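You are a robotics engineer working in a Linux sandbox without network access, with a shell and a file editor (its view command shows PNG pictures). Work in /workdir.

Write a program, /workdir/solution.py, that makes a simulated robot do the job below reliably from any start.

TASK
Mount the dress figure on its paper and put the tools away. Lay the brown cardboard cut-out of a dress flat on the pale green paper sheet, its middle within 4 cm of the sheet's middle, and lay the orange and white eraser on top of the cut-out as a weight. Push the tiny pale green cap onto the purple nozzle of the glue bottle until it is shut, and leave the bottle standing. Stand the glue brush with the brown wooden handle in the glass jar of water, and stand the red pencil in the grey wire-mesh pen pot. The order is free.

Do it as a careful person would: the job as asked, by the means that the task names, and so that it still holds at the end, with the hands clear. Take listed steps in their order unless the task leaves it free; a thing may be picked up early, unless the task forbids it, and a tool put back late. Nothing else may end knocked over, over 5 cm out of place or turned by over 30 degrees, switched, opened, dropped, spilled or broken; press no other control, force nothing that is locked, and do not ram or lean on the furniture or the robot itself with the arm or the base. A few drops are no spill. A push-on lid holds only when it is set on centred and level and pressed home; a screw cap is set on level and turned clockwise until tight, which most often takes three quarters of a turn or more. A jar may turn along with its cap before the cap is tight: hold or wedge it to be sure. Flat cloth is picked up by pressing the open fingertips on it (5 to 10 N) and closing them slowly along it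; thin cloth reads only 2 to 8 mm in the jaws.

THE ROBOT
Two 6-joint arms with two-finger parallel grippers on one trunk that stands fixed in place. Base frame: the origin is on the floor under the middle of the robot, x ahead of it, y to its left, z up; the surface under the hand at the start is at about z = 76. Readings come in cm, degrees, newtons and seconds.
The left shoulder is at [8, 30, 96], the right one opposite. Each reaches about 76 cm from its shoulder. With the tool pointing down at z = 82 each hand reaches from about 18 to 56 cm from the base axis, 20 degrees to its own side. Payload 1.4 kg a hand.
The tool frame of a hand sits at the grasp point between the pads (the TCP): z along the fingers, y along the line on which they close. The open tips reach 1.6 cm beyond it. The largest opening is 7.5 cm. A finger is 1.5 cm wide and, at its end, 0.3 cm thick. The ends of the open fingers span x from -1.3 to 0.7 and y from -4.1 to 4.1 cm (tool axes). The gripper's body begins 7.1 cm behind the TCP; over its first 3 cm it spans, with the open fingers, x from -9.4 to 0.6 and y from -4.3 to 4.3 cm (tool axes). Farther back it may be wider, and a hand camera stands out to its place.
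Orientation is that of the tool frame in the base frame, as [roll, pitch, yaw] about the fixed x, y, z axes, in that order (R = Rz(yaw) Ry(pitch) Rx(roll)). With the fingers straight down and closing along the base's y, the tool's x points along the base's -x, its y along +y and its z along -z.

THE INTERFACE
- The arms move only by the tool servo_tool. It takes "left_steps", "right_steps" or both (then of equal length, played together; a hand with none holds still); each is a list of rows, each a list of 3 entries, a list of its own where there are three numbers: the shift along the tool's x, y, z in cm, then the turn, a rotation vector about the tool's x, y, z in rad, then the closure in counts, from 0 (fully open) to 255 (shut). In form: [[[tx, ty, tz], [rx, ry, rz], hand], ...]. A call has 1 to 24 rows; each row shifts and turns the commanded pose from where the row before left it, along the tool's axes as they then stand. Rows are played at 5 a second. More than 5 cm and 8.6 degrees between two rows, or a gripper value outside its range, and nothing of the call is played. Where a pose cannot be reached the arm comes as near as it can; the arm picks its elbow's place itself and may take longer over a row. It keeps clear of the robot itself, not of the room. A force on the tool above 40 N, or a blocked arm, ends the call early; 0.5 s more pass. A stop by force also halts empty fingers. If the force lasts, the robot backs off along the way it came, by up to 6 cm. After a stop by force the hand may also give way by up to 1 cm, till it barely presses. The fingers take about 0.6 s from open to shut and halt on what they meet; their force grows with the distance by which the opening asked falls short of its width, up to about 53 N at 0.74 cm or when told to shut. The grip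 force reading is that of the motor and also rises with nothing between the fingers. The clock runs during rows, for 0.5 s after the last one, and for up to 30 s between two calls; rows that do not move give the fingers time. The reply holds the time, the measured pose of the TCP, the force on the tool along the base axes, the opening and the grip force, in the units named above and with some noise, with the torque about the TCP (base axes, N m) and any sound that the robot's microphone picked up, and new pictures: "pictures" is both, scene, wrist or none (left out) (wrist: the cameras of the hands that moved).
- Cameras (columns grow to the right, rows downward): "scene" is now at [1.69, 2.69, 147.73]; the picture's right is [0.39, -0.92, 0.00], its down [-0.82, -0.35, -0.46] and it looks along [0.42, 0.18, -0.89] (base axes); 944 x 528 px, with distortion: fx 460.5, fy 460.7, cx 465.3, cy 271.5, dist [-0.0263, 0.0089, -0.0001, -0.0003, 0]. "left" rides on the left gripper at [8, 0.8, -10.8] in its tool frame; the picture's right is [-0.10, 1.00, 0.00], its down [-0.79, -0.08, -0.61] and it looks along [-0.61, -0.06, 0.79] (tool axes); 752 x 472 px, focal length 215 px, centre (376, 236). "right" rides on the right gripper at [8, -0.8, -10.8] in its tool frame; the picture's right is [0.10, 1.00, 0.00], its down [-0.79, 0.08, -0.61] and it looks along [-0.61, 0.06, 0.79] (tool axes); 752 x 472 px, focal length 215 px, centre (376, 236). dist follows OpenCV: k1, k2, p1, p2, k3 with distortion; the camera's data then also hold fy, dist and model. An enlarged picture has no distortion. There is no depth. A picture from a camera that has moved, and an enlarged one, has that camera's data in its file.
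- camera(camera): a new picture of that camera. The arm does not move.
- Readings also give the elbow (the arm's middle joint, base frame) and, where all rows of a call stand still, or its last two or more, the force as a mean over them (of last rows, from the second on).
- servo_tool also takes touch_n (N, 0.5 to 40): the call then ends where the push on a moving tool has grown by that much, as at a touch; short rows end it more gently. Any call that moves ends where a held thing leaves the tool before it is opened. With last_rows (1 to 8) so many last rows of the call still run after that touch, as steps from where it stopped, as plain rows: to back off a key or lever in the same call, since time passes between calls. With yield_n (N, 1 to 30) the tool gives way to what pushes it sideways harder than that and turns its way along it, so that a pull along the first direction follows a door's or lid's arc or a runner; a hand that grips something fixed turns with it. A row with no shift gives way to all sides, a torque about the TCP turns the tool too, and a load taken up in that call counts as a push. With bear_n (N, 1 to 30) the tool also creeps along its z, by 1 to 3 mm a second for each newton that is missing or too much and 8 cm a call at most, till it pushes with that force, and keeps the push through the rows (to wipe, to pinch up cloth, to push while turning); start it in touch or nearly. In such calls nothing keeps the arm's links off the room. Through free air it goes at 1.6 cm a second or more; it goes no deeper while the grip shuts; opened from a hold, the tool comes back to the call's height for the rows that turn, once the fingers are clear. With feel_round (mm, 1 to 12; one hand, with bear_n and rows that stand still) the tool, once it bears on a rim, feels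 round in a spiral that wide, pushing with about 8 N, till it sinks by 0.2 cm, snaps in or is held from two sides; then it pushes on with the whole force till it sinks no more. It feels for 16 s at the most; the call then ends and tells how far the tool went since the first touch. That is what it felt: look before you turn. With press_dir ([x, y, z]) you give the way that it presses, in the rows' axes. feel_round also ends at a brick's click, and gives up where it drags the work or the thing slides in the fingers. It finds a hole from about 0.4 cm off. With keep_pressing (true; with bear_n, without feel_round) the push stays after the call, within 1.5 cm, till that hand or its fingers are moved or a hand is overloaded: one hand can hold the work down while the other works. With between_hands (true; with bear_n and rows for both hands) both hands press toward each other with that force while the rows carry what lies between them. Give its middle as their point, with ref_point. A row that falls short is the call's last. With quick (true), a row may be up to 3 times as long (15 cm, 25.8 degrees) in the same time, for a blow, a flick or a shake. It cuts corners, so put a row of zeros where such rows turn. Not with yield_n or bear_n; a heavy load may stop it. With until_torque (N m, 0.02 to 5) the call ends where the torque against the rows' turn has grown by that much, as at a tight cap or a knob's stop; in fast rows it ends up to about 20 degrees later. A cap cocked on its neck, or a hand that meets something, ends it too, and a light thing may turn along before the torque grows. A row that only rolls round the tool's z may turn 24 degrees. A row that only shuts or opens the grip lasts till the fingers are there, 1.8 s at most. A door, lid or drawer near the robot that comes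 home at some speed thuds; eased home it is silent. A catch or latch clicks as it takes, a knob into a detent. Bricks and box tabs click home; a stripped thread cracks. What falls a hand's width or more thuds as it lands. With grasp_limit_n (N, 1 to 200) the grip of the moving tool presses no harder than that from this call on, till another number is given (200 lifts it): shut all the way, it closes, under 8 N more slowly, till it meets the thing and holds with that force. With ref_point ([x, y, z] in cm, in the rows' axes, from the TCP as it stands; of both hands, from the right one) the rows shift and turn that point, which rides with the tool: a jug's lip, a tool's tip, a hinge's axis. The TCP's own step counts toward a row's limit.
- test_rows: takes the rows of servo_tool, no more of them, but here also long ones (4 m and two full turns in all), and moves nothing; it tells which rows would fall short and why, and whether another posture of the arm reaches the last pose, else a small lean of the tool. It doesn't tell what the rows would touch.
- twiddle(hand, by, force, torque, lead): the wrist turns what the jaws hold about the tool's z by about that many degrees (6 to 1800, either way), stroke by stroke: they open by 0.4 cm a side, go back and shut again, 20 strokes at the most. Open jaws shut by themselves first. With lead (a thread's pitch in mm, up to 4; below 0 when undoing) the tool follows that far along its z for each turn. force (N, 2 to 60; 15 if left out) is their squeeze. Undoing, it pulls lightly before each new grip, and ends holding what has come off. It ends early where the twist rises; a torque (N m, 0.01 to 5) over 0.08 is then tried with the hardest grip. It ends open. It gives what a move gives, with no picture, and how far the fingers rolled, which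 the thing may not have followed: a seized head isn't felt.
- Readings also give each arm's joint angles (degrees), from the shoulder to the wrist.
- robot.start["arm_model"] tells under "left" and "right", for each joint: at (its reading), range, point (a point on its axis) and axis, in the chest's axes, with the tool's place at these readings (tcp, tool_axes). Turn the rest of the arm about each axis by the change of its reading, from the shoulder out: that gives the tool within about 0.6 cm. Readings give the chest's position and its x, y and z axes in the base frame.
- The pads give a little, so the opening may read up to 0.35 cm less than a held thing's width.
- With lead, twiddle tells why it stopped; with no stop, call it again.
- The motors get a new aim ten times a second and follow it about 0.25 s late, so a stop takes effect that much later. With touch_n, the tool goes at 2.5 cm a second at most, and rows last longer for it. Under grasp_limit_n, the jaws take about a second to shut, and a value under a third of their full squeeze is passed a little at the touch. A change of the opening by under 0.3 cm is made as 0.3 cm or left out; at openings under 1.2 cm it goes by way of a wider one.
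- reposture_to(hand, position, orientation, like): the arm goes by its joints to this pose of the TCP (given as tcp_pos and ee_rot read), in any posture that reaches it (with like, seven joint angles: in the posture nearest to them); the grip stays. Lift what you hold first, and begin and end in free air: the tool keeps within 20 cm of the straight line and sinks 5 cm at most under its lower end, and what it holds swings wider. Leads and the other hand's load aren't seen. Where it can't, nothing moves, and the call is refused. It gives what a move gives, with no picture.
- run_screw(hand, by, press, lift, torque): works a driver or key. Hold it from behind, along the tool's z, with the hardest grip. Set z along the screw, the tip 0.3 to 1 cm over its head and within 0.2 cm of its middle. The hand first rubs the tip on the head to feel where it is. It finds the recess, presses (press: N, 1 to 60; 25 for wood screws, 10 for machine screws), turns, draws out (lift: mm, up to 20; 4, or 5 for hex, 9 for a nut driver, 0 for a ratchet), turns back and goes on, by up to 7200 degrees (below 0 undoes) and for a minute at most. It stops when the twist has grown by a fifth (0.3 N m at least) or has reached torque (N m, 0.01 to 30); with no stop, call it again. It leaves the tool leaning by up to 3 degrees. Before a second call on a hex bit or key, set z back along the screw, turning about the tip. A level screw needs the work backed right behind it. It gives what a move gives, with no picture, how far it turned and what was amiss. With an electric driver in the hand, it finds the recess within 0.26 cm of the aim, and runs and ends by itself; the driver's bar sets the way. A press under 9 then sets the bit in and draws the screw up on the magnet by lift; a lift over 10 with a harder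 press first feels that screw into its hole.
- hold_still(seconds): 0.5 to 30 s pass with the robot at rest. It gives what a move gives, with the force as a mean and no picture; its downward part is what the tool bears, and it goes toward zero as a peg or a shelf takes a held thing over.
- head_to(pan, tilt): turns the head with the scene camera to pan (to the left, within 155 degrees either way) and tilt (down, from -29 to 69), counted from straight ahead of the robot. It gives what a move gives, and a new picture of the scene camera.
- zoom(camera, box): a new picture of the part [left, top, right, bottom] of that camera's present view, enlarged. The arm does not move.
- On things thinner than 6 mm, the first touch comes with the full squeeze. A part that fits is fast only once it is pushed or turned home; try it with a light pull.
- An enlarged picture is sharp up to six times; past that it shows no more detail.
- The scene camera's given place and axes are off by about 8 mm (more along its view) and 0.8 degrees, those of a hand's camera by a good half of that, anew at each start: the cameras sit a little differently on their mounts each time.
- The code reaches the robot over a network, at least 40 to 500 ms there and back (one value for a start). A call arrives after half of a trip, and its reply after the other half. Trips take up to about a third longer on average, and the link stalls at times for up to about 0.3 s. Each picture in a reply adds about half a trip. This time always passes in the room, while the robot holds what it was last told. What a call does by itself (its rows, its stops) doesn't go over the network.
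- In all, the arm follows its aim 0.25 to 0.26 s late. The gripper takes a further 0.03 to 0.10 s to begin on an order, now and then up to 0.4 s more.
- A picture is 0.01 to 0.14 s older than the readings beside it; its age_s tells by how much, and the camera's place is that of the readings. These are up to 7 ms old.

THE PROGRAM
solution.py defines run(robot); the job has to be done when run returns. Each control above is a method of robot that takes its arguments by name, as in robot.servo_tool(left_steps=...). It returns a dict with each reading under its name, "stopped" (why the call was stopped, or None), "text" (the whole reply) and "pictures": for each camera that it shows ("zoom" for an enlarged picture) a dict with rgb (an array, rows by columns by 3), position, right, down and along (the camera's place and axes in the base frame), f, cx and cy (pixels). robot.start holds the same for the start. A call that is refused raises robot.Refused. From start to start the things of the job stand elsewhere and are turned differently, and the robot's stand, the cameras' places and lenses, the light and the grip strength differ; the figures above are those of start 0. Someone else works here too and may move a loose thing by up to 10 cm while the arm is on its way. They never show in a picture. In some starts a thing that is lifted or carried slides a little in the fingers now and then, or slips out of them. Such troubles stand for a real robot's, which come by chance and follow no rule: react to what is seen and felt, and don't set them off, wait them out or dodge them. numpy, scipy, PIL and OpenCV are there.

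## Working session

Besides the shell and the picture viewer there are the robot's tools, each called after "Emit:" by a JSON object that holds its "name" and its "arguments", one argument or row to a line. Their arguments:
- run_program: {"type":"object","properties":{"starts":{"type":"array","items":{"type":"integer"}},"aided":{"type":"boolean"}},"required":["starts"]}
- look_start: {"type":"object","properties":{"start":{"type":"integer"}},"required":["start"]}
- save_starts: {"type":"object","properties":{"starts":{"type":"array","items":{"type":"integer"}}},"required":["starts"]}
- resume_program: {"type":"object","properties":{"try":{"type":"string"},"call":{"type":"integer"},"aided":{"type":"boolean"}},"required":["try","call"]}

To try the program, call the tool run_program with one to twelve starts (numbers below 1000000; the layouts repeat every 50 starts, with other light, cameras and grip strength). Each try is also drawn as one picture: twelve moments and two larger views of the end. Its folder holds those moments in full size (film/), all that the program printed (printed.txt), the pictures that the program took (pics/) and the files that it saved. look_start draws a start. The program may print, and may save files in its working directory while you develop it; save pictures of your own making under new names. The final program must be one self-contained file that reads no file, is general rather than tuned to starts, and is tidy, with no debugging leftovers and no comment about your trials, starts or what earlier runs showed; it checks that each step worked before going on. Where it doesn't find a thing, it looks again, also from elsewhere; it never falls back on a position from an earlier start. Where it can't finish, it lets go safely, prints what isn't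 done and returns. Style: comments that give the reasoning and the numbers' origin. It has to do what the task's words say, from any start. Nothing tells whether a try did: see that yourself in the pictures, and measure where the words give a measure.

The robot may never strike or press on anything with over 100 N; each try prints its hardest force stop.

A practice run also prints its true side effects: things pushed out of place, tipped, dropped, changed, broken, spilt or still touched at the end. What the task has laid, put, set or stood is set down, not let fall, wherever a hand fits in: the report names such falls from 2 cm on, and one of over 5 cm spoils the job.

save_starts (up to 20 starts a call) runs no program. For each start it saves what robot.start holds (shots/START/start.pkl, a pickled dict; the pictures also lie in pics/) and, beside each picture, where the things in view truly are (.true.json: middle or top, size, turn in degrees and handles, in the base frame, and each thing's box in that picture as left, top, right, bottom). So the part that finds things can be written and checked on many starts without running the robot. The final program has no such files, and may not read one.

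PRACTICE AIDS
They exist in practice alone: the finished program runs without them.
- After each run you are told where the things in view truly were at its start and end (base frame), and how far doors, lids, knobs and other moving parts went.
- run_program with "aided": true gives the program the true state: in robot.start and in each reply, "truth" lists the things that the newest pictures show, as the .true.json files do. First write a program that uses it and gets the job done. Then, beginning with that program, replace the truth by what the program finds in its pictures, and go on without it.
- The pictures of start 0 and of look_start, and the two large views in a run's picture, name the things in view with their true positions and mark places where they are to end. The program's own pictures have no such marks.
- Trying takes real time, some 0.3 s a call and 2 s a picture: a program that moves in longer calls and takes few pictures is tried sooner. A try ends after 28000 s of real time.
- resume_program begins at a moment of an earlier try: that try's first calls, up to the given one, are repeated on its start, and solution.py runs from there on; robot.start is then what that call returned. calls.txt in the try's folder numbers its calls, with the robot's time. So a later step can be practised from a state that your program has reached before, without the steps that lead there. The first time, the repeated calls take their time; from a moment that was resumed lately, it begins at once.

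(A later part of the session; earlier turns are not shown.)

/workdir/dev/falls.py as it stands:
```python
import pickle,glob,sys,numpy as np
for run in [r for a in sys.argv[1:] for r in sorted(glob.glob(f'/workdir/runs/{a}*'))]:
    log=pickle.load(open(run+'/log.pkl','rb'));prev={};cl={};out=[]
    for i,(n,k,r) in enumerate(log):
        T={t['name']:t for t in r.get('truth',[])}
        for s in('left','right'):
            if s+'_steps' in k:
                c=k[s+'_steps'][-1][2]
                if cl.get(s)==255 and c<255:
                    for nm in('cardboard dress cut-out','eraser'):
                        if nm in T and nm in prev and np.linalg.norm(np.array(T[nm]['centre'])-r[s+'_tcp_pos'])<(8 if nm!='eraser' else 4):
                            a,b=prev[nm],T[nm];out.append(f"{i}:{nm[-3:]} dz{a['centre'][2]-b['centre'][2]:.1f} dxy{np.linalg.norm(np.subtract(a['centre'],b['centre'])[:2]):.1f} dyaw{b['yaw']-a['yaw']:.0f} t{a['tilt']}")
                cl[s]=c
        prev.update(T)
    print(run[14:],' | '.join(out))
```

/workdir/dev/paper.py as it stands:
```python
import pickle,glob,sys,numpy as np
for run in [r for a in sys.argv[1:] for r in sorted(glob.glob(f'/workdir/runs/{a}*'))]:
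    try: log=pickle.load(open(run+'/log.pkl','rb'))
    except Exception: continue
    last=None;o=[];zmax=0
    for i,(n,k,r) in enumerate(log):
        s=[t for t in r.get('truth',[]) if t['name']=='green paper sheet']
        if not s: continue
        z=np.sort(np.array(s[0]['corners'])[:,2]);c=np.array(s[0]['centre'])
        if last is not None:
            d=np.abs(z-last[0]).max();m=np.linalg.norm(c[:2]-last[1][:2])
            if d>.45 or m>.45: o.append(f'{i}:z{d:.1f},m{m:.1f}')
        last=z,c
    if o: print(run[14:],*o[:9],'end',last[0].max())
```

Emit:
{"name": "run_program", "arguments": {
  "starts": [468,469,470,471,472,473,474,475,476,477],
  "aided": true
}}

```text
start 468: the program ran to its end; ended at 576 s after 307 calls; force stops 0; side effects: none; picture: runs/036_start468/film.png
truly, at the start (base frame, cm): cardboard dress cut-out middle [49.8, -27.9, 76.2], turned -136.0 degrees; green paper sheet middle [29.0, -17.0, 76.2], its own corners [[18.1, -2.4, 76.1], [18.9, -32.0, 77.0], [39.9, -31.3, 77.4], [39.1, -1.9, 76.1]], 100% lying open; eraser middle [63.8, -16.1, 76.6], turned 89.0 degrees; glue bottle middle [44.6, -3.3, 82.4], turned 140.0 degrees; glue brush middle [45.8, 22.2, 76.6], turned -1.0 degrees; brush water jar middle [56.1, -13.5, 80.4], turned -117.0 degrees; pencil middle [37.5, 14.1, 76.4], turned 144.0 degrees; pen pot middle [60.9, 1.3, 80.9], turned -30.0 degrees; masking tape roll middle [60.0, 30.0, 76.9], turned -90.0 degrees; glue bottle cap middle [33.0, 5.0, 77.1], turned -90.0 degrees; cardboard base middle [29.9, 54.8, 76.5], turned 0.0 degrees; lake photo middle [51.5, 56.5, 76.1], its own corners [[46.3, 59.1, 76.0], [47.1, 52.7, 76.0], [56.7, 53.9, 76.0], [55.9, 60.3, 76.0]], 100%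 lying open; rolled paper rose middle [52.0, -58.5, 76.6], turned -90.0 degrees; cardboard strut middle [65.0, 51.0, 76.2], turned -102.0 degrees; rolled paper rose middle [58.5, -57.5, 76.6], turned -90.0 degrees; photo frame middle [72.6, 21.6, 76.5], turned -90.0 degrees
truly, at the end (base frame, cm): cardboard dress cut-out middle [29.0, -17.1, 76.2], turned -88.0 degrees; green paper sheet middle [29.1, -16.9, 76.1], its own corners [[18.0, -2.5, 76.1], [19.2, -32.0, 77.0], [40.2, -31.1, 77.4], [39.0, -1.7, 76.1]], 100% lying open; eraser middle [28.9, -16.6, 77.0], turned 10.0 degrees; glue bottle middle [44.6, -3.3, 82.4], turned 140.0 degrees; glue brush middle [57.8, -12.3, 84.3], turned -143.0 degrees; brush water jar middle [56.1, -13.5, 80.4], turned -117.0 degrees; pencil middle [61.5, -0.2, 83.5], turned 128.0 degrees; pen pot middle [60.9, 1.3, 80.9], turned -30.0 degrees; cardboard base middle [29.9, 54.8, 76.5], turned 0.0 degrees; rolled paper rose middle [52.0, -58.5, 76.6], turned -90.0 degrees; lake photo middle [51.5, 56.5, 76.1], its own corners [[46.3, 59.1, 76.0], [47.1, 52.7, 76.0], [56.7, 53.9, 76.0], [55.9, 60.3, 76.0]], 100% lying open; poppies photo middle [52.5, 66.0, 76.2], its own corners [[48.2, 69.9, 76.0], [47.2, 63.6, 76.0], [56.8, 62.1, 76.0], [57.8, 68.4, 76.0]], 100% lying open
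truly, parts that move: printer power key slides from 0 (shut) to 2 (open) mm: -0 at the start, -0 to -0 on the way, -0 at the end; glue gun stand turns from 0 (shut) to 95 (open) degrees: 0.2 at the start, 0.2 to 0.2 on the way, 0.2 at the end; glue gun switch slides from 0 (shut) to 7 (open) mm: 0 at the start, 0 to 0 on the way, 0 at the end; glue gun trigger slides from 0 (shut) to 11 (open) mm: -0 at the start, -0 to -0 on the way, -0 at the end; printer print key slides from 0 (shut) to 2 (open) mm: -0 at the start, -0 to -0 on the way, -0 at the end; printer lid turns from 0 (shut) to 105 (open) degrees: -0 at the start, -0 to -0 on the way, -0 at the end
Looking again: stopped in row 7 (right hand): the held thing left the tool; the commanded pose is now the meas
Looking again: stopped in row 6 (right hand): the held thing left the tool; the commanded pose is now the meas
Done: all five steps are checked.

start 469: the program ran to its end; ended at 323 s after 169 calls; force stops 0; side effects: none; picture: runs/036_start469/film.png
truly, at the start (base frame, cm): cardboard dress cut-out middle [55.7, -18.2, 76.2], turned 175.0 degrees; green paper sheet middle [39.0, -12.0, 76.2], its own corners [[28.1, 2.6, 76.1], [28.9, -27.0, 77.0], [49.9, -26.3, 77.4], [49.1, 3.1, 76.1]], 100% lying open; eraser middle [75.9, -17.8, 76.6], turned 111.0 degrees; glue bottle middle [36.1, 9.0, 82.4], turned -140.0 degrees; glue brush middle [41.8, 36.4, 76.6], turned 117.0 degrees; brush water jar middle [59.7, 3.2, 80.4], turned -74.0 degrees; pencil middle [45.2, 19.5, 76.4], turned -179.0 degrees; pen pot middle [70.9, 10.5, 80.9], turned -146.0 degrees; glue bottle cap middle [43.0, 10.0, 77.1], turned -90.0 degrees; cardboard base middle [39.9, 59.8, 76.5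], turned 0.0 degrees; masking tape roll middle [70.0, 35.0, 76.9], turned -90.0 degrees; rolled paper rose middle [62.0, -53.5, 76.6], turned -90.0 degrees; rolled paper rose middle [68.5, -52.5, 76.6], turned -90.0 degrees; rolled paper rose middle [66.5, -57.5, 76.6], turned -90.0 degrees; lake photo middle [61.5, 61.5, 76.1], its own corners [[56.3, 64.1, 76.0], [57.1, 57.7, 76.0], [66.7, 58.9, 76.0], [65.9, 65.3, 76.0]], 100% lying open; wooden star middle [76.0, -52.2, 76.2], turned -80.0 degrees
truly, at the end (base frame, cm): cardboard dress cut-out middle [38.9, -12.2, 76.2], turned -90.0 degrees; green paper sheet middle [39.0, -12.0, 76.1], its own corners [[28.0, 2.6, 76.1], [28.9, -27.0, 77.0], [49.9, -26.3, 77.4], [49.0, 3.1, 76.1]], 100% lying open; eraser middle [37.2, -12.8, 77.0], turned -150.0 degrees; glue bottle middle [36.1, 9.0, 82.4], turned -141.0 degrees; glue brush middle [60.9, 1.6, 84.3], turned 120.0 degrees; brush water jar middle [59.7, 3.2, 80.4], turned -74.0 degrees; pencil middle [72.3, 11.0, 83.5], turned -159.0 degrees; pen pot middle [70.9, 10.5, 80.9], turned -146.0 degrees; cardboard base middle [39.9, 59.8, 76.5], turned 0.0 degrees
truly, parts that move: glue gun stand turns from 0 (shut) to 95 (open) degrees: 0.2 at the start, 0.2 to 0.2 on the way, 0.2 at the end; glue gun trigger slides from 0 (shut) to 11 (open) mm: -0 at the start, -0 to -0 on the way, -0 at the end; printer lid turns from 0 (shut) to 105 (open) degrees: -0 at the start, -0 to -0 on the way, -0 at the end; printer print key slides from 0 (shut) to 2 (open) mm: -0 at the start, -0 to -0 on the way, -0 at the end; printer power key slides from 0 (shut) to 2 (open) mm: -0 at the start, -0 to -0 on the way, -0 at the end
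Done: all five steps are checked.

start 470: the program ran to its end; ended at 264 s after 152 calls; force stops 0; side effects: none; picture: runs/036_start470/film.png
truly, at the start (base frame, cm): cardboard dress cut-out middle [45.1, -13.2, 76.2], turned -11.0 degrees; green paper sheet middle [29.0, -7.0, 76.2], its own corners [[18.1, 7.6, 76.1], [18.9, -22.0, 77.0], [39.9, -21.3, 77.4], [39.1, 8.1, 76.1]], 100% lying open; eraser middle [54.5, -12.4, 76.6], turned -109.0 degrees; glue bottle middle [45.6, 15.4, 82.4], turned -31.0 degrees; glue brush middle [52.8, 37.5, 76.6], turned 89.0 degrees; brush water jar middle [59.2, 0.0, 80.4], turned 146.0 degrees; pencil middle [33.0, 28.3, 76.4], turned -161.0 degrees; pen pot middle [55.8, 12.5, 80.9], turned 56.0 degrees; glue bottle cap middle [33.0, 15.0, 77.1], turned -90.0 degrees; rolled paper rose middle [52.0, -48.5, 76.6], turned -90.0 degrees; masking tape roll middle [60.0, 40.0, 76.9], turned -90.0 degrees; rolled paper rose middle [56.5, -52.5, 76.6], turned -90.0 degrees; photo frame middle [72.6, 31.6, 76.5], turned -90.0 degrees; wooden star middle [64.6, -52.6, 76.2], turned -50.0 degrees; cardboard base middle [29.9, 64.8, 76.5], turned 0.0 degrees; wooden heart middle [72.3, -46.6, 76.2], turned -70.0 degrees
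truly, at the end (base frame, cm): cardboard dress cut-out middle [28.9, -7.5, 76.2], turned -90.0 degrees; green paper sheet middle [28.9, -7.0, 76.1], its own corners [[18.1, 7.6, 76.1], [18.8, -22.0, 77.0], [39.8, -21.4, 77.4], [39.1, 8.1, 76.1]], 100% lying open; eraser middle [29.4, -7.2, 77.0], turned 14.0 degrees; glue bottle middle [45.6, 15.4, 82.4], turned -31.0 degrees; glue brush middle [61.2, 0.6, 84.3], turned -166.0 degrees; brush water jar middle [59.2, 0.0, 80.4], turned 146.0 degrees; pencil middle [56.0, 11.0, 83.5], turned 96.0 degrees; pen pot middle [55.8, 12.5, 80.9], turned 56.0 degrees; cardboard base middle [29.9, 64.8, 76.5], turned 0.0 degrees; lake photo middle [51.5, 66.5, 76.1], its own corners [[46.3, 69.1, 76.0], [47.1, 62.7, 76.0], [56.7, 63.9, 76.0], [55.9, 70.3, 76.0]], 100% lying open; rolled paper rose middle [52.0, -48.5, 76.6], turned -90.0 degrees
truly, parts that move: glue gun switch slides from 0 (shut) to 7 (open) mm: 0 at the start, 0 to 0 on the way, 0 at the end; glue gun stand turns from 0 (shut) to 95 (open) degrees: 0.2 at the start, 0.2 to 0.2 on the way, 0.2 at the end; glue stick in the gun slides from 0 (shut) to 52 (open) mm: 0 at the start, 0 to 0 on the way, 0 at the end; printer print key slides from 0 (shut) to 2 (open) mm: -0 at the start, -0 to -0 on the way, -0 at the end; printer power key slides from 0 (shut) to 2 (open) mm: -0 at the start, -0 to -0 on the way, -0 at the end
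Done: all five steps are checked.

start 471: the program ran to its end; ended at 419 s after 224 calls; force stops 0; side effects: none; picture: runs/036_start471/film.png
truly, at the start (base frame, cm): cardboard dress cut-out middle [45.0, -15.0, 76.2], turned 0.0 degrees; green paper sheet middle [29.0, -12.0, 76.2], its own corners [[18.1, 2.6, 76.1], [18.9, -27.0, 77.0], [39.9, -26.3, 77.4], [39.1, 3.1, 76.1]], 100% lying open; eraser middle [56.2, -16.9, 76.6], turned -148.0 degrees; glue bottle middle [42.4, 15.5, 82.4], turned -140.0 degrees; glue brush middle [34.6, 36.5, 76.6], turned 179.0 degrees; brush water jar middle [63.6, 3.0, 80.4], turned 7.0 degrees; pencil middle [36.7, 25.6, 76.4], turned 178.0 degrees; pen pot middle [49.9, -0.5, 80.9], turned 74.0 degrees; masking tape roll middle [60.0, 35.0, 76.9], turned -90.0 degrees; glue bottle cap middle [33.0, 10.0, 77.1], turned -90.0 degrees; rolled paper rose middle [52.0, -53.5, 76.6], turned -90.0 degrees; rolled paper rose middle [58.5, -52.5, 76.6], turned -90.0 degrees; cardboard base middle [29.9, 59.8, 76.5], turned 0.0 degrees; rolled paper rose middle [56.5, -57.5, 76.6], turned -90.0 degrees; photo frame middle [72.6, 26.6, 76.5], turned -90.0 degrees; lake photo middle [51.5, 61.5, 76.1], its own corners [[46.3, 64.1, 76.0], [47.1, 57.7, 76.0], [56.7, 58.9, 76.0], [55.9, 65.3, 76.0]], 100% lying open
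truly, at the end (base frame, cm): cardboard dress cut-out middle [29.2, -11.8, 76.2], turned 51.0 degrees; green paper sheet middle [29.3, -11.6, 76.1], its own corners [[18.3, 2.8, 76.2], [19.4, -26.7, 77.0], [40.4, -25.9, 77.4], [39.3, 3.6, 76.1]], 100% lying open; eraser middle [29.3, -11.8, 76.9], turned 133.0 degrees; glue bottle middle [42.4, 15.5, 82.4], turned -140.0 degrees; glue brush middle [65.0, 1.5, 84.3], turned 137.0 degrees; brush water jar middle [63.6, 3.0, 80.4], turned 7.0 degrees; pencil middle [49.5, -2.0, 83.5], turned 91.0 degrees; pen pot middle [49.9, -0.5, 80.9], turned 74.0 degrees; cardboard base middle [29.9, 59.8, 76.5], turned 0.0 degrees; lake photo middle [51.5, 61.5, 76.1], its own corners [[46.3, 64.1, 76.0], [47.1, 57.7, 76.0], [56.7, 58.9, 76.0], [55.9, 65.3, 76.0]], 100% lying open; rolled paper rose middle [52.0, -53.5, 76.6], turned -90.0 degrees
truly, parts that move: glue gun stand turns from 0 (shut) to 95 (open) degrees: 0.2 at the start, 0.2 to 0.2 on the way, 0.2 at the end; glue stick in the gun slides from 0 (shut) to 52 (open) mm: 0 at the start, 0 to 0 on the way, 0 at the end; glue gun switch slides from 0 (shut) to 7 (open) mm: 0 at the start, 0 to 0 on the way, 0 at the end; printer print key slides from 0 (shut) to 2 (open) mm: -0 at the start, -0 to -0 on the way, -0 at the end; printer power key slides from 0 (shut) to 2 (open) mm: -0 at the start, -0 to -0 on the way, -0 at the end; printer lid turns from 0 (shut) to 105 (open) degrees: -0 at the start, -0 to -0 on the way, -0 at the end
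Looking again: the cut-out is not to be seen from above
Looking again: stopped in row 5 (right hand): the held thing left the tool; the commanded pose is now the meas
Looking again: stopped in row 6 (right hand): the held thing left the tool; the commanded pose is now the meas
Done: all five steps are checked.

start 472: the program ran to its end; ended at 356 s after 173 calls; force stops 0; side effects: none; picture: runs/036_start472/film.png
truly, at the start (base frame, cm): cardboard dress cut-out middle [46.1, -26.8, 76.2], turned 5.0 degrees; green paper sheet middle [29.0, -12.0, 76.2], its own corners [[18.1, 2.6, 76.1], [18.9, -27.0, 77.0], [39.9, -26.3, 77.4], [39.1, 3.1, 76.1]], 100% lying open; eraser middle [64.8, -11.7, 76.6], turned 101.0 degrees; glue bottle middle [49.6, 7.3, 82.4], turned -175.0 degrees; glue brush middle [31.1, 37.3, 76.6], turned -97.0 degrees; brush water jar middle [50.4, -6.6, 80.4], turned -170.0 degrees; pencil middle [34.9, 31.0, 76.4], turned -91.0 degrees; pen pot middle [46.4, 17.8, 80.9], turned 179.0 degrees; masking tape roll middle [60.0, 35.0, 76.9], turned -90.0 degrees; glue bottle cap middle [33.0, 10.0, 77.1], turned -90.0 degrees; rolled paper rose middle [52.0, -53.5, 76.6], turned -90.0 degrees; rolled paper rose middle [58.5, -52.5, 76.6], turned -90.0 degrees; cardboard base middle [29.9, 59.8, 76.5], turned 0.0 degrees; rolled paper rose middle [56.5, -57.5, 76.6], turned -90.0 degrees; photo frame middle [72.6, 26.6, 76.5], turned -90.0 degrees; lake photo middle [51.5, 61.5, 76.1], its own corners [[46.3, 64.1, 76.0], [47.1, 57.7, 76.0], [56.7, 58.9, 76.0], [55.9, 65.3, 76.0]], 100% lying open
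truly, at the end (base frame, cm): cardboard dress cut-out middle [29.0, -12.2, 76.2], turned -90.0 degrees; green paper sheet middle [29.0, -12.0, 76.1], its own corners [[18.1, 2.5, 76.1], [19.0, -27.1, 77.0], [39.9, -26.3, 77.4], [39.1, 3.1, 76.1]], 100% lying open; eraser middle [27.6, -11.3, 77.0], turned 121.0 degrees; glue bottle middle [49.6, 7.3, 82.4], turned -175.0 degrees; glue brush middle [52.4, -6.6, 84.3], turned 174.0 degrees; brush water jar middle [50.4, -6.6, 80.4], turned -170.0 degrees; pencil middle [47.0, 16.3, 83.6], turned -82.0 degrees; pen pot middle [46.4, 17.8, 80.9], turned 179.0 degrees; cardboard base middle [29.9, 59.8, 76.5], turned 0.0 degrees; rolled paper rose middle [52.0, -53.5, 76.6], turned -90.0 degrees; lake photo middle [51.5, 61.5, 76.1], its own corners [[46.3, 64.1, 76.0], [47.1, 57.7, 76.0], [56.7, 58.9, 76.0], [55.9, 65.3, 76.0]], 100% lying open
truly, parts that move: glue gun stand turns from 0 (shut) to 95 (open) degrees: 0.2 at the start, 0.2 to 0.2 on the way, 0.2 at the end; glue gun trigger slides from 0 (shut) to 11 (open) mm: -0 at the start, -0 to -0 on the way, -0 at the end
Looking again: the cut-out is not to be seen from above
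Looking again: the eraser lies otherwise than planned for
Done: all five steps are checked.

start 473: the program ran to its end; ended at 415 s after 188 calls; force stops 0; side effects: none; picture: runs/036_start473/film.png
truly, at the start (base frame, cm): cardboard dress cut-out middle [49.0, -17.0, 76.2], turned -23.0 degrees; green paper sheet middle [29.0, -12.0, 76.2], its own corners [[18.1, 2.6, 76.1], [18.9, -27.0, 77.0], [39.9, -26.3, 77.4], [39.1, 3.1, 76.1]], 100% lying open; eraser middle [61.9, -3.9, 76.6], turned 37.0 degrees; glue bottle middle [44.0, 15.7, 82.4], turned -17.0 degrees; glue brush middle [38.6, 37.4, 76.6], turned 42.0 degrees; brush water jar middle [45.7, 1.1, 80.4], turned -27.0 degrees; pencil middle [30.3, 15.3, 76.4], turned -172.0 degrees; pen pot middle [64.9, 6.3, 80.9], turned 50.0 degrees; glue bottle cap middle [33.0, 10.0, 77.1], turned -90.0 degrees; masking tape roll middle [60.0, 35.0, 76.9], turned -90.0 degrees; rolled paper rose middle [52.0, -53.5, 76.6], turned -90.0 degrees; rolled paper rose middle [58.5, -52.5, 76.6], turned -90.0 degrees; cardboard base middle [29.9, 59.8, 76.5], turned 0.0 degrees; rolled paper rose middle [56.5, -57.5, 76.6], turned -90.0 degrees; photo frame middle [72.6, 26.6, 76.5], turned -90.0 degrees; lake photo middle [51.5, 61.5, 76.1], its own corners [[46.3, 64.1, 76.0], [47.1, 57.7, 76.0], [56.7, 58.9, 76.0], [55.9, 65.3, 76.0]], 100% lying open
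truly, at the end (base frame, cm): cardboard dress cut-out middle [28.9, -12.2, 76.2], turned -89.0 degrees; green paper sheet middle [29.0, -12.0, 76.1], its own corners [[18.1, 2.6, 76.1], [18.9, -27.0, 77.0], [39.9, -26.3, 77.4], [39.1, 3.1, 76.1]], 100% lying open; eraser middle [27.3, -11.3, 76.9], turned 132.0 degrees; glue bottle middle [43.9, 15.7, 82.4], turned -16.0 degrees; glue brush middle [45.2, -0.9, 84.3], turned 77.0 degrees; brush water jar middle [45.7, 1.1, 80.4], turned -27.0 degrees; pencil middle [66.0, 5.3, 83.5], turned 140.0 degrees; pen pot middle [64.9, 6.3, 80.9], turned 50.0 degrees; cardboard base middle [29.9, 59.8, 76.5], turned 0.0 degrees; rolled paper rose middle [52.0, -53.5, 76.6], turned -90.0 degrees; lake photo middle [51.5, 61.5, 76.1], its own corners [[46.3, 64.1, 76.0], [47.1, 57.7, 76.0], [56.7, 58.9, 76.0], [55.9, 65.3, 76.0]], 100% lying open
truly, parts that move: glue gun stand turns from 0 (shut) to 95 (open) degrees: 0.2 at the start, 0.2 to 0.2 on the way, 0.2 at the end; printer print key slides from 0 (shut) to 2 (open) mm: -0 at the start, -0 to -0 on the way, -0 at the end; printer power key slides from 0 (shut) to 2 (open) mm: -0 at the start, -0 to -0 on the way, -0 at the end; printer lid turns from 0 (shut) to 105 (open) degrees: -0 at the start, -0 to -0 on the way, -0 at the end
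Looking again: the pencil lies otherwise than planned for
Done: all five steps are checked.

start 474: the program ran to its end; ended at 300 s after 163 calls; force stops 0; side effects: none; picture: runs/036_start474/film.png
truly, at the start (base frame, cm): cardboard dress cut-out middle [49.7, -16.5, 76.2], turned 175.0 degrees; green paper sheet middle [29.0, -12.0, 76.2], its own corners [[18.1, 2.6, 76.1], [18.9, -27.0, 77.0], [39.9, -26.3, 77.4], [39.1, 3.1, 76.1]], 100% lying open; eraser middle [61.4, -14.9, 76.6], turned -159.0 degrees; glue bottle middle [42.8, -1.8, 82.4], turned 61.0 degrees; glue brush middle [43.5, 44.3, 76.6], turned -90.0 degrees; brush water jar middle [63.1, -0.3, 80.4], turned 85.0 degrees; pencil middle [33.2, 29.1, 76.4], turned -116.0 degrees; pen pot middle [52.3, 2.7, 80.9], turned 164.0 degrees; masking tape roll middle [60.0, 35.0, 76.9], turned -90.0 degrees; glue bottle cap middle [33.0, 10.0, 77.1], turned -90.0 degrees; rolled paper rose middle [52.0, -53.5, 76.6], turned -90.0 degrees; rolled paper rose middle [58.5, -52.5, 76.6], turned -90.0 degrees; cardboard base middle [29.9, 59.8, 76.5], turned 0.0 degrees; rolled paper rose middle [56.5, -57.5, 76.6], turned -90.0 degrees; photo frame middle [72.6, 26.6, 76.5], turned -90.0 degrees; lake photo middle [51.5, 61.5, 76.1], its own corners [[46.3, 64.1, 76.0], [47.1, 57.7, 76.0], [56.7, 58.9, 76.0], [55.9, 65.3, 76.0]], 100% lying open
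truly, at the end (base frame, cm): cardboard dress cut-out middle [28.8, -11.5, 76.2], turned -90.0 degrees; green paper sheet middle [28.8, -11.4, 76.1], its own corners [[17.8, 3.1, 76.1], [18.8, -26.5, 77.0], [39.8, -25.7, 77.4], [38.8, 3.7, 76.1]], 100% lying open; eraser middle [28.5, -12.7, 76.9], turned -48.0 degrees; glue bottle middle [42.8, -1.8, 82.4], turned 61.0 degrees; glue brush middle [63.8, -2.2, 84.3], turned 112.0 degrees; brush water jar middle [63.1, -0.3, 80.4], turned 85.0 degrees; pencil middle [52.3, 1.2, 83.5], turned 95.0 degrees; pen pot middle [52.3, 2.7, 80.9], turned 164.0 degrees; cardboard base middle [29.9, 59.8, 76.5], turned 0.0 degrees; lake photo middle [51.5, 61.5, 76.1], its own corners [[46.3, 64.1, 76.0], [47.1, 57.7, 76.0], [56.7, 58.9, 76.0], [55.9, 65.3, 76.0]], 100% lying open
truly, parts that move: glue gun stand turns from 0 (shut) to 95 (open) degrees: 0.2 at the start, 0.2 to 0.2 on the way, 0.2 at the end; glue gun trigger slides from 0 (shut) to 11 (open) mm: -0 at the start, -0 to -0 on the way, -0 at the end; glue gun switch slides from 0 (shut) to 7 (open) mm: 0 at the start, 0 to 0 on the way, 0 at the end; printer power key slides from 0 (shut) to 2 (open) mm: -0 at the start, -0 to -0 on the way, -0 at the end; printer print key slides from 0 (shut) to 2 (open) mm: -0 at the start, -0 to -0 on the way, -0 at the end
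Looking again: the brush is not to be seen from above
Done: all five steps are checked.

start 475: the program ran to its end; ended at 302 s after 149 calls; force stops 0; side effects: none; picture: runs/036_start475/film.png
truly, at the start (base frame, cm): cardboard dress cut-out middle [50.0, -20.0, 76.2], turned 0.0 degrees; green paper sheet middle [34.0, -17.0, 76.2], its own corners [[23.1, -2.4, 76.1], [23.9, -32.0, 77.0], [44.9, -31.3, 77.4], [44.1, -1.9, 76.1]], 100% lying open; eraser middle [56.7, -21.5, 76.6], turned -161.0 degrees; glue bottle middle [48.6, 3.7, 82.4], turned 159.0 degrees; glue brush middle [36.6, 20.3, 76.6], turned 113.0 degrees; brush water jar middle [57.2, -3.7, 80.4], turned 93.0 degrees; pencil middle [54.1, 16.3, 76.4], turned 105.0 degrees; pen pot middle [62.3, 13.7, 80.9], turned -1.0 degrees; glue bottle cap middle [38.0, 5.0, 77.1], turned -90.0 degrees; masking tape roll middle [65.0, 30.0, 76.9], turned -90.0 degrees; cardboard base middle [34.9, 54.8, 76.5], turned 0.0 degrees; lake photo middle [56.5, 56.5, 76.1], its own corners [[51.3, 59.1, 76.0], [52.1, 52.7, 76.0], [61.7, 53.9, 76.0], [60.9, 60.3, 76.0]], 100% lying open; rolled paper rose middle [57.0, -58.5, 76.6], turned -90.0 degrees; cardboard strut middle [70.0, 51.0, 76.2], turned -102.0 degrees; rolled paper rose middle [63.5, -57.5, 76.6], turned -90.0 degrees; photo frame middle [77.6, 21.6, 76.5], turned -90.0 degrees
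truly, at the end (base frame, cm): cardboard dress cut-out middle [33.7, -17.3, 76.2], turned 19.0 degrees; green paper sheet middle [34.0, -17.0, 76.1], its own corners [[23.2, -2.4, 76.2], [23.8, -32.0, 77.0], [44.8, -31.4, 77.4], [44.2, -1.9, 76.1]], 100% lying open; eraser middle [34.0, -18.9, 76.9], turned -72.0 degrees; glue bottle middle [48.5, 4.0, 82.4], turned 159.0 degrees; glue brush middle [57.4, -5.8, 84.3], turned 100.0 degrees; brush water jar middle [57.2, -3.7, 80.4], turned 93.0 degrees; pencil middle [63.1, 12.3, 83.6], turned -61.0 degrees; pen pot middle [62.3, 13.7, 80.9], turned -1.0 degrees; cardboard base middle [34.9, 54.8, 76.5], turned 0.0 degrees
truly, parts that move: glue gun stand turns from 0 (shut) to 95 (open) degrees: 0.2 at the start, 0.2 to 0.2 on the way, 0.2 at the end; printer print key slides from 0 (shut) to 2 (open) mm: -0 at the start, -0 to -0 on the way, -0 at the end; printer power key slides from 0 (shut) to 2 (open) mm: -0 at the start, -0 to -0 on the way, -0 at the end
Done: all five steps are checked.

start 476: the program ran to its end; ended at 310 s after 158 calls; force stops 0; side effects: none; picture: runs/036_start476/film.png
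truly, at the start (base frame, cm): cardboard dress cut-out middle [48.7, -17.8, 76.2], turned 25.0 degrees; green paper sheet middle [29.0, -12.0, 76.2], its own corners [[18.1, 2.6, 76.1], [18.9, -27.0, 77.0], [39.9, -26.3, 77.4], [39.1, 3.1, 76.1]], 100% lying open; eraser middle [58.8, -14.1, 76.6], turned -68.0 degrees; glue bottle middle [43.7, 11.8, 82.4], turned 110.0 degrees; glue brush middle [28.8, 29.6, 76.6], turned -117.0 degrees; brush water jar middle [49.0, -1.1, 80.4], turned -84.0 degrees; pencil middle [43.9, 28.8, 76.4], turned 56.0 degrees; pen pot middle [53.8, 12.1, 80.9], turned 159.0 degrees; glue bottle cap middle [33.0, 10.0, 77.1], turned -90.0 degrees; masking tape roll middle [60.0, 35.0, 76.9], turned -90.0 degrees; rolled paper rose middle [52.0, -53.5, 76.6], turned -90.0 degrees; rolled paper rose middle [58.5, -52.5, 76.6], turned -90.0 degrees; cardboard base middle [29.9, 59.8, 76.5], turned 0.0 degrees; rolled paper rose middle [56.5, -57.5, 76.6], turned -90.0 degrees; photo frame middle [72.6, 26.6, 76.5], turned -90.0 degrees; lake photo middle [51.5, 61.5, 76.1], its own corners [[46.3, 64.1, 76.0], [47.1, 57.7, 76.0], [56.7, 58.9, 76.0], [55.9, 65.3, 76.0]], 100% lying open
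truly, at the end (base frame, cm): cardboard dress cut-out middle [28.6, -11.9, 76.2], turned -89.0 degrees; green paper sheet middle [29.0, -12.0, 76.1], its own corners [[18.1, 2.5, 76.1], [18.9, -27.0, 77.0], [39.9, -26.3, 77.4], [39.1, 3.1, 76.1]], 100% lying open; eraser middle [28.6, -12.0, 76.9], turned 1.0 degrees; glue bottle middle [43.6, 11.8, 82.4], turned 109.0 degrees; glue brush middle [50.6, -2.4, 84.3], turned 136.0 degrees; brush water jar middle [49.0, -1.1, 80.4], turned -84.0 degrees; pencil middle [54.1, 10.5, 83.6], turned -80.0 degrees; pen pot middle [53.8, 12.1, 80.9], turned 159.0 degrees; cardboard base middle [29.9, 59.8, 76.5], turned 0.0 degrees; rolled paper rose middle [52.0, -53.5, 76.6], turned -90.0 degrees; lake photo middle [51.5, 61.5, 76.1], its own corners [[46.3, 64.1, 76.0], [47.1, 57.7, 76.0], [56.7, 58.9, 76.0], [55.9, 65.3, 76.0]], 100% lying open
truly, parts that move: glue gun stand turns from 0 (shut) to 95 (open) degrees: 0.2 at the start, 0.2 to 0.2 on the way, 0.2 at the end; printer print key slides from 0 (shut) to 2 (open) mm: -0 at the start, -0 to -0 on the way, -0 at the end; printer power key slides from 0 (shut) to 2 (open) mm: -0 at the start, -0 to -0 on the way, -0 at the end
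Looking again: the cut-out is not to be seen from above
Done: all five steps are checked.

start 477: the program ran to its end; ended at 394 s after 197 calls; force stops 0; side effects: none; picture: runs/036_start477/film.png
truly, at the start (base frame, cm): cardboard dress cut-out middle [30.3, -36.3, 76.2], turned 142.0 degrees; green paper sheet middle [15.6, -25.4, 76.2], its own corners [[18.2, -7.5, 76.1], [-2.2, -28.9, 77.0], [13.1, -43.3, 77.4], [33.4, -21.9, 76.1]], 100% lying open; eraser middle [37.0, -49.0, 76.6], turned -32.0 degrees; glue bottle middle [30.9, -7.3, 82.4], turned 80.0 degrees; glue brush middle [45.4, 6.5, 76.6], turned -63.0 degrees; brush water jar middle [46.5, -38.7, 80.4], turned -38.0 degrees; pencil middle [53.1, -14.5, 76.4], turned -27.0 degrees; pen pot middle [46.1, -22.9, 80.9], turned -128.0 degrees; glue bottle cap middle [33.9, -12.7, 77.1], turned -135.0 degrees; cardboard base middle [67.0, 24.7, 76.5], turned -45.0 degrees; photo frame middle [73.6, -29.0, 76.5], turned -135.0 degrees; masking tape roll middle [70.7, -14.1, 76.9], turned -135.0 degrees
truly, at the end (base frame, cm): cardboard dress cut-out middle [17.3, -25.4, 76.2], turned 110.0 degrees; green paper sheet middle [15.6, -25.4, 76.1], its own corners [[18.2, -7.4, 76.1], [-2.2, -28.9, 77.0], [13.1, -43.3, 77.4], [33.4, -21.9, 76.2]], 100% lying open; eraser middle [20.9, -23.9, 76.9], turned 40.0 degrees; glue bottle middle [30.9, -7.4, 82.4], turned 80.0 degrees; glue brush middle [47.9, -37.3, 84.3], turned -133.0 degrees; brush water jar middle [46.5, -38.8, 80.4], turned -38.0 degrees; pencil middle [46.3, -21.4, 83.5], turned -110.0 degrees; pen pot middle [46.1, -22.9, 80.9], turned -127.0 degrees; rolled paper rose middle [2.5, -71.1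, 76.6], turned -135.0 degrees; rolled paper rose middle [7.8, -75.0, 76.6], turned -135.0 degrees; rolled paper rose middle [2.8, -77.1, 76.6], turned -135.0 degrees; wooden star middle [8.5, -82.9, 76.2], turned -95.0 degrees; ruler middle [32.9, -75.3, 76.1], turned -136.0 degrees; wooden heart middle [18.2, -84.0, 76.2], turned -115.0 degrees; glue gun switch middle [36.6, -87.9, 87.0], slid to 0.0 (shut 0.0, open 0.7); glue stick in the gun middle [33.0, -91.4, 87.0], slid to 0.0 (shut 0.0, open 5.2)
truly, parts that move: printer lid turns from 0 (shut) to 105 (open) degrees: -0 at the start, -0 to -0 on the way, -0 at the end; printer print key slides from 0 (shut) to 2 (open) mm: -0 at the start, -0 to -0 on the way, -0 at the end; printer power key slides from 0 (shut) to 2 (open) mm: -0 at the start, -0 to -0 on the way, -0 at the end; glue gun switch slides from 0 (shut) to 7 (open) mm: 0 at the start, 0 to 0 on the way, 0 at the end; glue stick in the gun slides from 0 (shut) to 52 (open) mm: 0 at the start, 0 to 0 on the way, 0 at the end; glue gun stand turns from 0 (shut) to 95 (open) degrees: 0.2 at the start, 0.2 to 0.2 on the way, 0.2 at the end; glue gun trigger slides from 0 (shut) to 11 (open) mm: -0 at the start, -0 to -0 on the way, -0 at the end
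Done: all five steps are checked.
```

```bash
cd /workdir; cp -r dev/parts dev/parts_036; python3 dev/judge.py 036; python3 dev/paper.py 036; python3 dev/falls.py 036; for s in 468 471; do grep -E "plan|drag|lifted|over|Looking" runs/036_start$s/debug.txt | cut -c1-170; echo; done
```

```text
036_start468 fig 0.2 t0 er [-0.1  0.5] y8 m2.3 t0 snap True pencil z[76.2, 90.8] brush z[76.2, 92.4] {} F19 []
036_start469 fig 0.2 t0 er [-1.7 -0.6] y30 m2.7 t0 snap True pencil z[76.2, 90.8] brush z[76.2, 92.4] {} F16 []
036_start470 fig 0.5 t0 er [0.5 0.3] y14 m2.3 t0 snap True pencil z[76.2, 90.8] brush z[76.2, 92.4] {} F19 []
036_start471 fig 0.2 t0 er [-0.1 -0.1] y-8 m2.8 t0 snap True pencil z[76.2, 90.8] brush z[76.2, 92.4] {'sheet': 0.5} F18 []
036_start472 fig 0.2 t0 er [-1.4  0.9] y-59 m2.3 t0 snap True pencil z[76.3, 90.9] brush z[76.2, 92.4] {} F17 []
036_start473 fig 0.2 t0 er [-1.6  0.9] y-49 m2.3 t0 snap True pencil z[76.2, 90.7] brush z[76.2, 92.4] {} F17 []
036_start474 fig 0.1 t0 er [-0.3 -1.2] y-48 m1.7 t0 snap True pencil z[76.2, 90.8] brush z[76.2, 92.4] {'sheet': 0.6} F16 []
036_start475 fig 0.4 t0 er [-1.6  0.2] y-1 m3.0 t0 snap True pencil z[76.3, 90.8] brush z[76.2, 92.5] {} F17 []
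036_start476 fig 0.4 t0 er [-0.  -0.1] y0 m2.7 t0 snap True pencil z[76.3, 90.8] brush z[76.2, 92.5] {} F17 []
036_start477 fig 1.7 t0 er [-3.9 -0.2] y20 m1.4 t0 snap True pencil z[76.2, 90.8] brush z[76.2, 92.4] {} F18 []
036_start471 45:z0.1,m0.5 end 77.4
036_start468 33:out dz0.0 dxy0.0 dyaw0 t0 | 67:out dz0.0 dxy0.0 dyaw0 t0 | 107:out dz0.3 dxy0.1 dyaw0 t0 | 179:out dz0.0 dxy0.1 dyaw0 t0 | 179:ser dz0.0 dxy0.3 dyaw-1 t0
036_start469 35:out dz0.1 dxy0.0 dyaw0 t0 | 74:out dz0.1 dxy0.0 dyaw0 t1 | 74:ser dz0.1 dxy0.0 dyaw0 t0
036_start470 40:out dz0.0 dxy0.0 dyaw0 t1 | 60:out dz0.1 dxy0.0 dyaw0 t1 | 60:ser dz0.2 dxy0.0 dyaw0 t1
036_start471 45:out dz0.0 dxy0.4 dyaw1 t1 | 133:out dz0.0 dxy0.2 dyaw1 t0 | 133:ser dz0.2 dxy0.4 dyaw3 t3
036_start472 45:out dz0.2 dxy0.1 dyaw0 t0 | 78:out dz0.1 dxy0.1 dyaw0 t1 | 78:ser dz0.5 dxy0.3 dyaw-2 t1
036_start473 36:out dz0.1 dxy0.1 dyaw0 t0 | 58:out dz0.1 dxy0.0 dyaw0 t1 | 58:ser dz0.2 dxy0.1 dyaw0 t2
036_start474 36:out dz0.0 dxy0.3 dyaw0 t1 | 60:out dz0.0 dxy0.4 dyaw0 t1 | 60:ser dz0.1 dxy0.2 dyaw2 t2
036_start475 36:out dz0.1 dxy0.0 dyaw0 t0 | 57:out dz0.0 dxy0.1 dyaw0 t0 | 57:ser dz0.1 dxy0.0 dyaw0 t1
036_start476 44:out dz0.1 dxy0.0 dyaw0 t0 | 65:out dz0.0 dxy0.1 dyaw0 t1 | 65:ser dz0.1 dxy0.1 dyaw0 t5
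036_start477 43:out dz0.0 dxy0.0 dyaw0 t1 | 66:out dz0.3 dxy0.0 dyaw0 t1 | 86:out dz0.1 dxy0.0 dyaw0 t0 | 86:ser dz0.2 dxy0.0 dyaw0 t1
21  plan MountFigure cut-out 0.0 right
30 lifted cut-out r tilt1 w3.04 bel [ 49.38 -28.13  80.11] true ([49.5, -27.8, 80.2], -136.0, 1) tgt (array([ 28.81, -17.19,  76.  ]), ([29.0, -17.0, 76.2], None, None))
31 Looking again: stopped in row 7 (right hand): the held thing left the tool; the commanded pose is now the measured one
56  plan MountFigure cut-out 0.0 right
65 Looking again: stopped in row 6 (right hand): the held thing left the tool; the commanded pose is now the measured one
90  plan MountFigure cut-out 0.0 right
100 lifted cut-out r tilt1 w3.04 bel [ 46.04 -23.95  80.25] true ([46.1, -23.5, 80.3], -119.0, 1) tgt (array([ 28.81, -17.19,  76.  ]), ([28.9, -16.9, 76.2], None, None))
103 over cut-out r tilt1 w3.02 bel [ 28.81 -17.18  79.88] true ([28.8, -16.9, 80.1], -90.0, 1) tgt (array([ 28.81, -17.19,  76.  ]), ([28.9, -16.9, 76.2], None, None))
112  drag eraser 4.8 right [[ 6.34 -8.03  0.11]]
112  plan WeighDown eraser 6.7 right
129  plan WeighDown eraser 5.8 right
129  plan SetAside eraser 3.7 right
143 lifted eraser r tilt40 w2.26 bel [ 69.67 -25.56  80.11] true ([70.5, -23.9, 80.0], 53.0, 2) tgt None
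144 over eraser r tilt42 w2.2 bel [ 53.74 -31.99  80.36] true ([54.4, -29.9, 80.5], 63.0, 2) tgt None
157  plan WeighDown eraser 0.1 right
168 lifted eraser r tilt0 w2.12 bel [ 53.94 -31.44  80.98] true ([54.7, -29.9, 79.6], 63.0, 23) tgt (array([ 28.67, -17.36,  76.  ]), ([28.7, -17.0, 76.3], -90.0, 1))
171 over eraser r tilt1 w2.12 bel [ 27.73 -17.29  80.67] true ([29.1, -16.9, 79.5], 10.0, 24) tgt (array([ 28.56, -17.25,  76.  ]), ([28.7, -17.0, 76.3], -90.0, 1))
184  plan CapBottle cap 0.1 right
195 lifted cap r tilt0 w1.36 bel [32.63  4.72 80.48] true ([32.9, 5.0, 81.7], -90.0, 5) tgt (array([44.77, -3.83, 76.  ]), ([44.6, -3.3, 82.4], 140.0, 0))
199 over cap r tilt1 w1.36 bel [44.65 -3.87 90.46] true ([44.9, -3.7, 91.9], -160.0, 3) tgt (array([44.45, -3.63, 76.  ]), ([44.6, -3.3, 82.4], 140.0, 0))
211  plan StandIn pencil 0.4 left
221 lifted pencil l tilt10 w0.55 bel [36.35 14.47 80.85] true ([37.2, 14.1, 80.7], 144.0, 21) tgt (array([60.85,  0.75, 76.  ]), ([60.9, 1.3, 80.9], -30.0, 0))
225 over pencil l tilt62 w0.55 bel [61.44 -0.38 97.12] true ([61.7, 0.0, 97.8], 130.0, 72) tgt (array([60.85,  0.75, 76.  ]), ([60.9, 1.3, 80.9], -30.0, 0))
245  plan StandIn brush inf None
245  plan SetAside brush 0.3 left
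254 lifted brush l tilt1 w0.64 bel [45.62 21.92 81.09] true ([45.6, 22.1, 80.8], -1.0, 7) tgt None
261 over brush l tilt9 w0.64 bel [37.8   7.97 80.45] true ([37.9, 8.5, 80.5], -29.0, 9) tgt None
272  plan StandIn brush 0.3 right
285 lifted brush r tilt10 w0.61 bel [37.8   7.85 80.68] true ([37.7, 8.3, 80.4], -30.0, 9) tgt (array([ 55.87, -13.93,  76.  ]), ([56.1, -13.5, 80.4], -117.0, 0))
290 over brush r tilt62 w0.61 bel [ 56.81 -12.92  96.24] true ([56.9, -12.4, 96.4], -141.0, 73) tgt (array([ 55.87, -13.93,  76.  ]), ([56.1, -13.5, 80.4], -117.0, 0))

21  plan MountFigure cut-out 0.2 right
26 Looking again: the cut-out is not to be seen from above
29  plan MountFigure cut-out 0.2 right
39 lifted cut-out r tilt0 w1.22 bel [ 50.   -21.99  80.27] true ([50.0, -22.3, 80.3], -1.0, 0) tgt (array([ 29.  , -11.75,  76.  ]), ([29.0, -12.0, 76.2], None, None))
41 over cut-out r tilt1 w1.22 bel [ 28.95 -11.65  80.03] true ([29.2, -12.2, 79.9], 49.0, 0) tgt (array([ 29.  , -11.75,  76.  ]), ([29.0, -12.0, 76.2], None, None))
51  plan WeighDown eraser 0.5 right
59 Looking again: stopped in row 5 (right hand): the held thing left the tool; the commanded pose is now the measured one
84  plan WeighDown eraser 0.5 right
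93 Looking again: stopped in row 6 (right hand): the held thing left the tool; the commanded pose is now the measured one
118  plan WeighDown eraser 0.5 right
126 lifted eraser r tilt19 w2.16 bel [ 56.66 -15.39  80.43] true ([55.8, -16.6, 80.7], -148.0, 1) tgt (array([ 29.27, -11.74,  76.  ]), ([29.3, -12.0, 76.3], 50.0, 0))
129 over eraser r tilt20 w2.16 bel [ 29.93 -12.44  80.82] true ([29.4, -12.2, 80.9], 130.0, 3) tgt (array([ 29.24, -11.59,  76.  ]), ([29.3, -12.0, 76.3], 50.0, 0))
138  plan CapBottle cap 0.0 left
147 lifted cap l tilt0 w1.27 bel [32.83  9.79 80.48] true ([33.0, 10.0, 81.8], -89.0, 3) tgt (array([42.7 , 15.72, 76.  ]), ([42.4, 15.5, 82.4], -140.0, 0))
150 over cap l tilt1 w1.27 bel [42.69 15.72 90.41] true ([42.7, 15.5, 91.9], -89.0, 3) tgt (array([42.22, 15.55, 76.  ]), ([42.4, 15.5, 82.4], -140.0, 0))
161  plan StandIn pencil 0.3 left
169 lifted pencil l tilt10 w0.62 bel [35.44 25.95 80.76] true ([36.6, 25.7, 80.7], 178.0, 1) tgt (array([49.85, -0.23, 76.  ]), ([49.9, -0.5, 80.9], 74.0, 0))
174 over pencil l tilt62 w0.62 bel [49.73 -1.53 97.25] true ([49.7, -1.8, 97.6], 91.0, 70) tgt (array([49.85, -0.23, 76.  ]), ([49.9, -0.5, 80.9], 74.0, 0))
192  plan StandIn brush 0.3 left
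200 lifted brush l tilt11 w0.59 bel [33.98 36.58 81.02] true ([34.6, 36.4, 80.9], 179.0, 1) tgt (array([63.45,  3.42, 76.  ]), ([63.6, 3.0, 80.4], 7.0, 0))
206 over brush l tilt62 w0.59 bel [64.62  2.38 97.12] true ([64.5, 1.9, 96.8], 136.0, 72) tgt (array([63.45,  3.42, 76.  ]), ([63.6, 3.0, 80.4], 7.0, 0))
```

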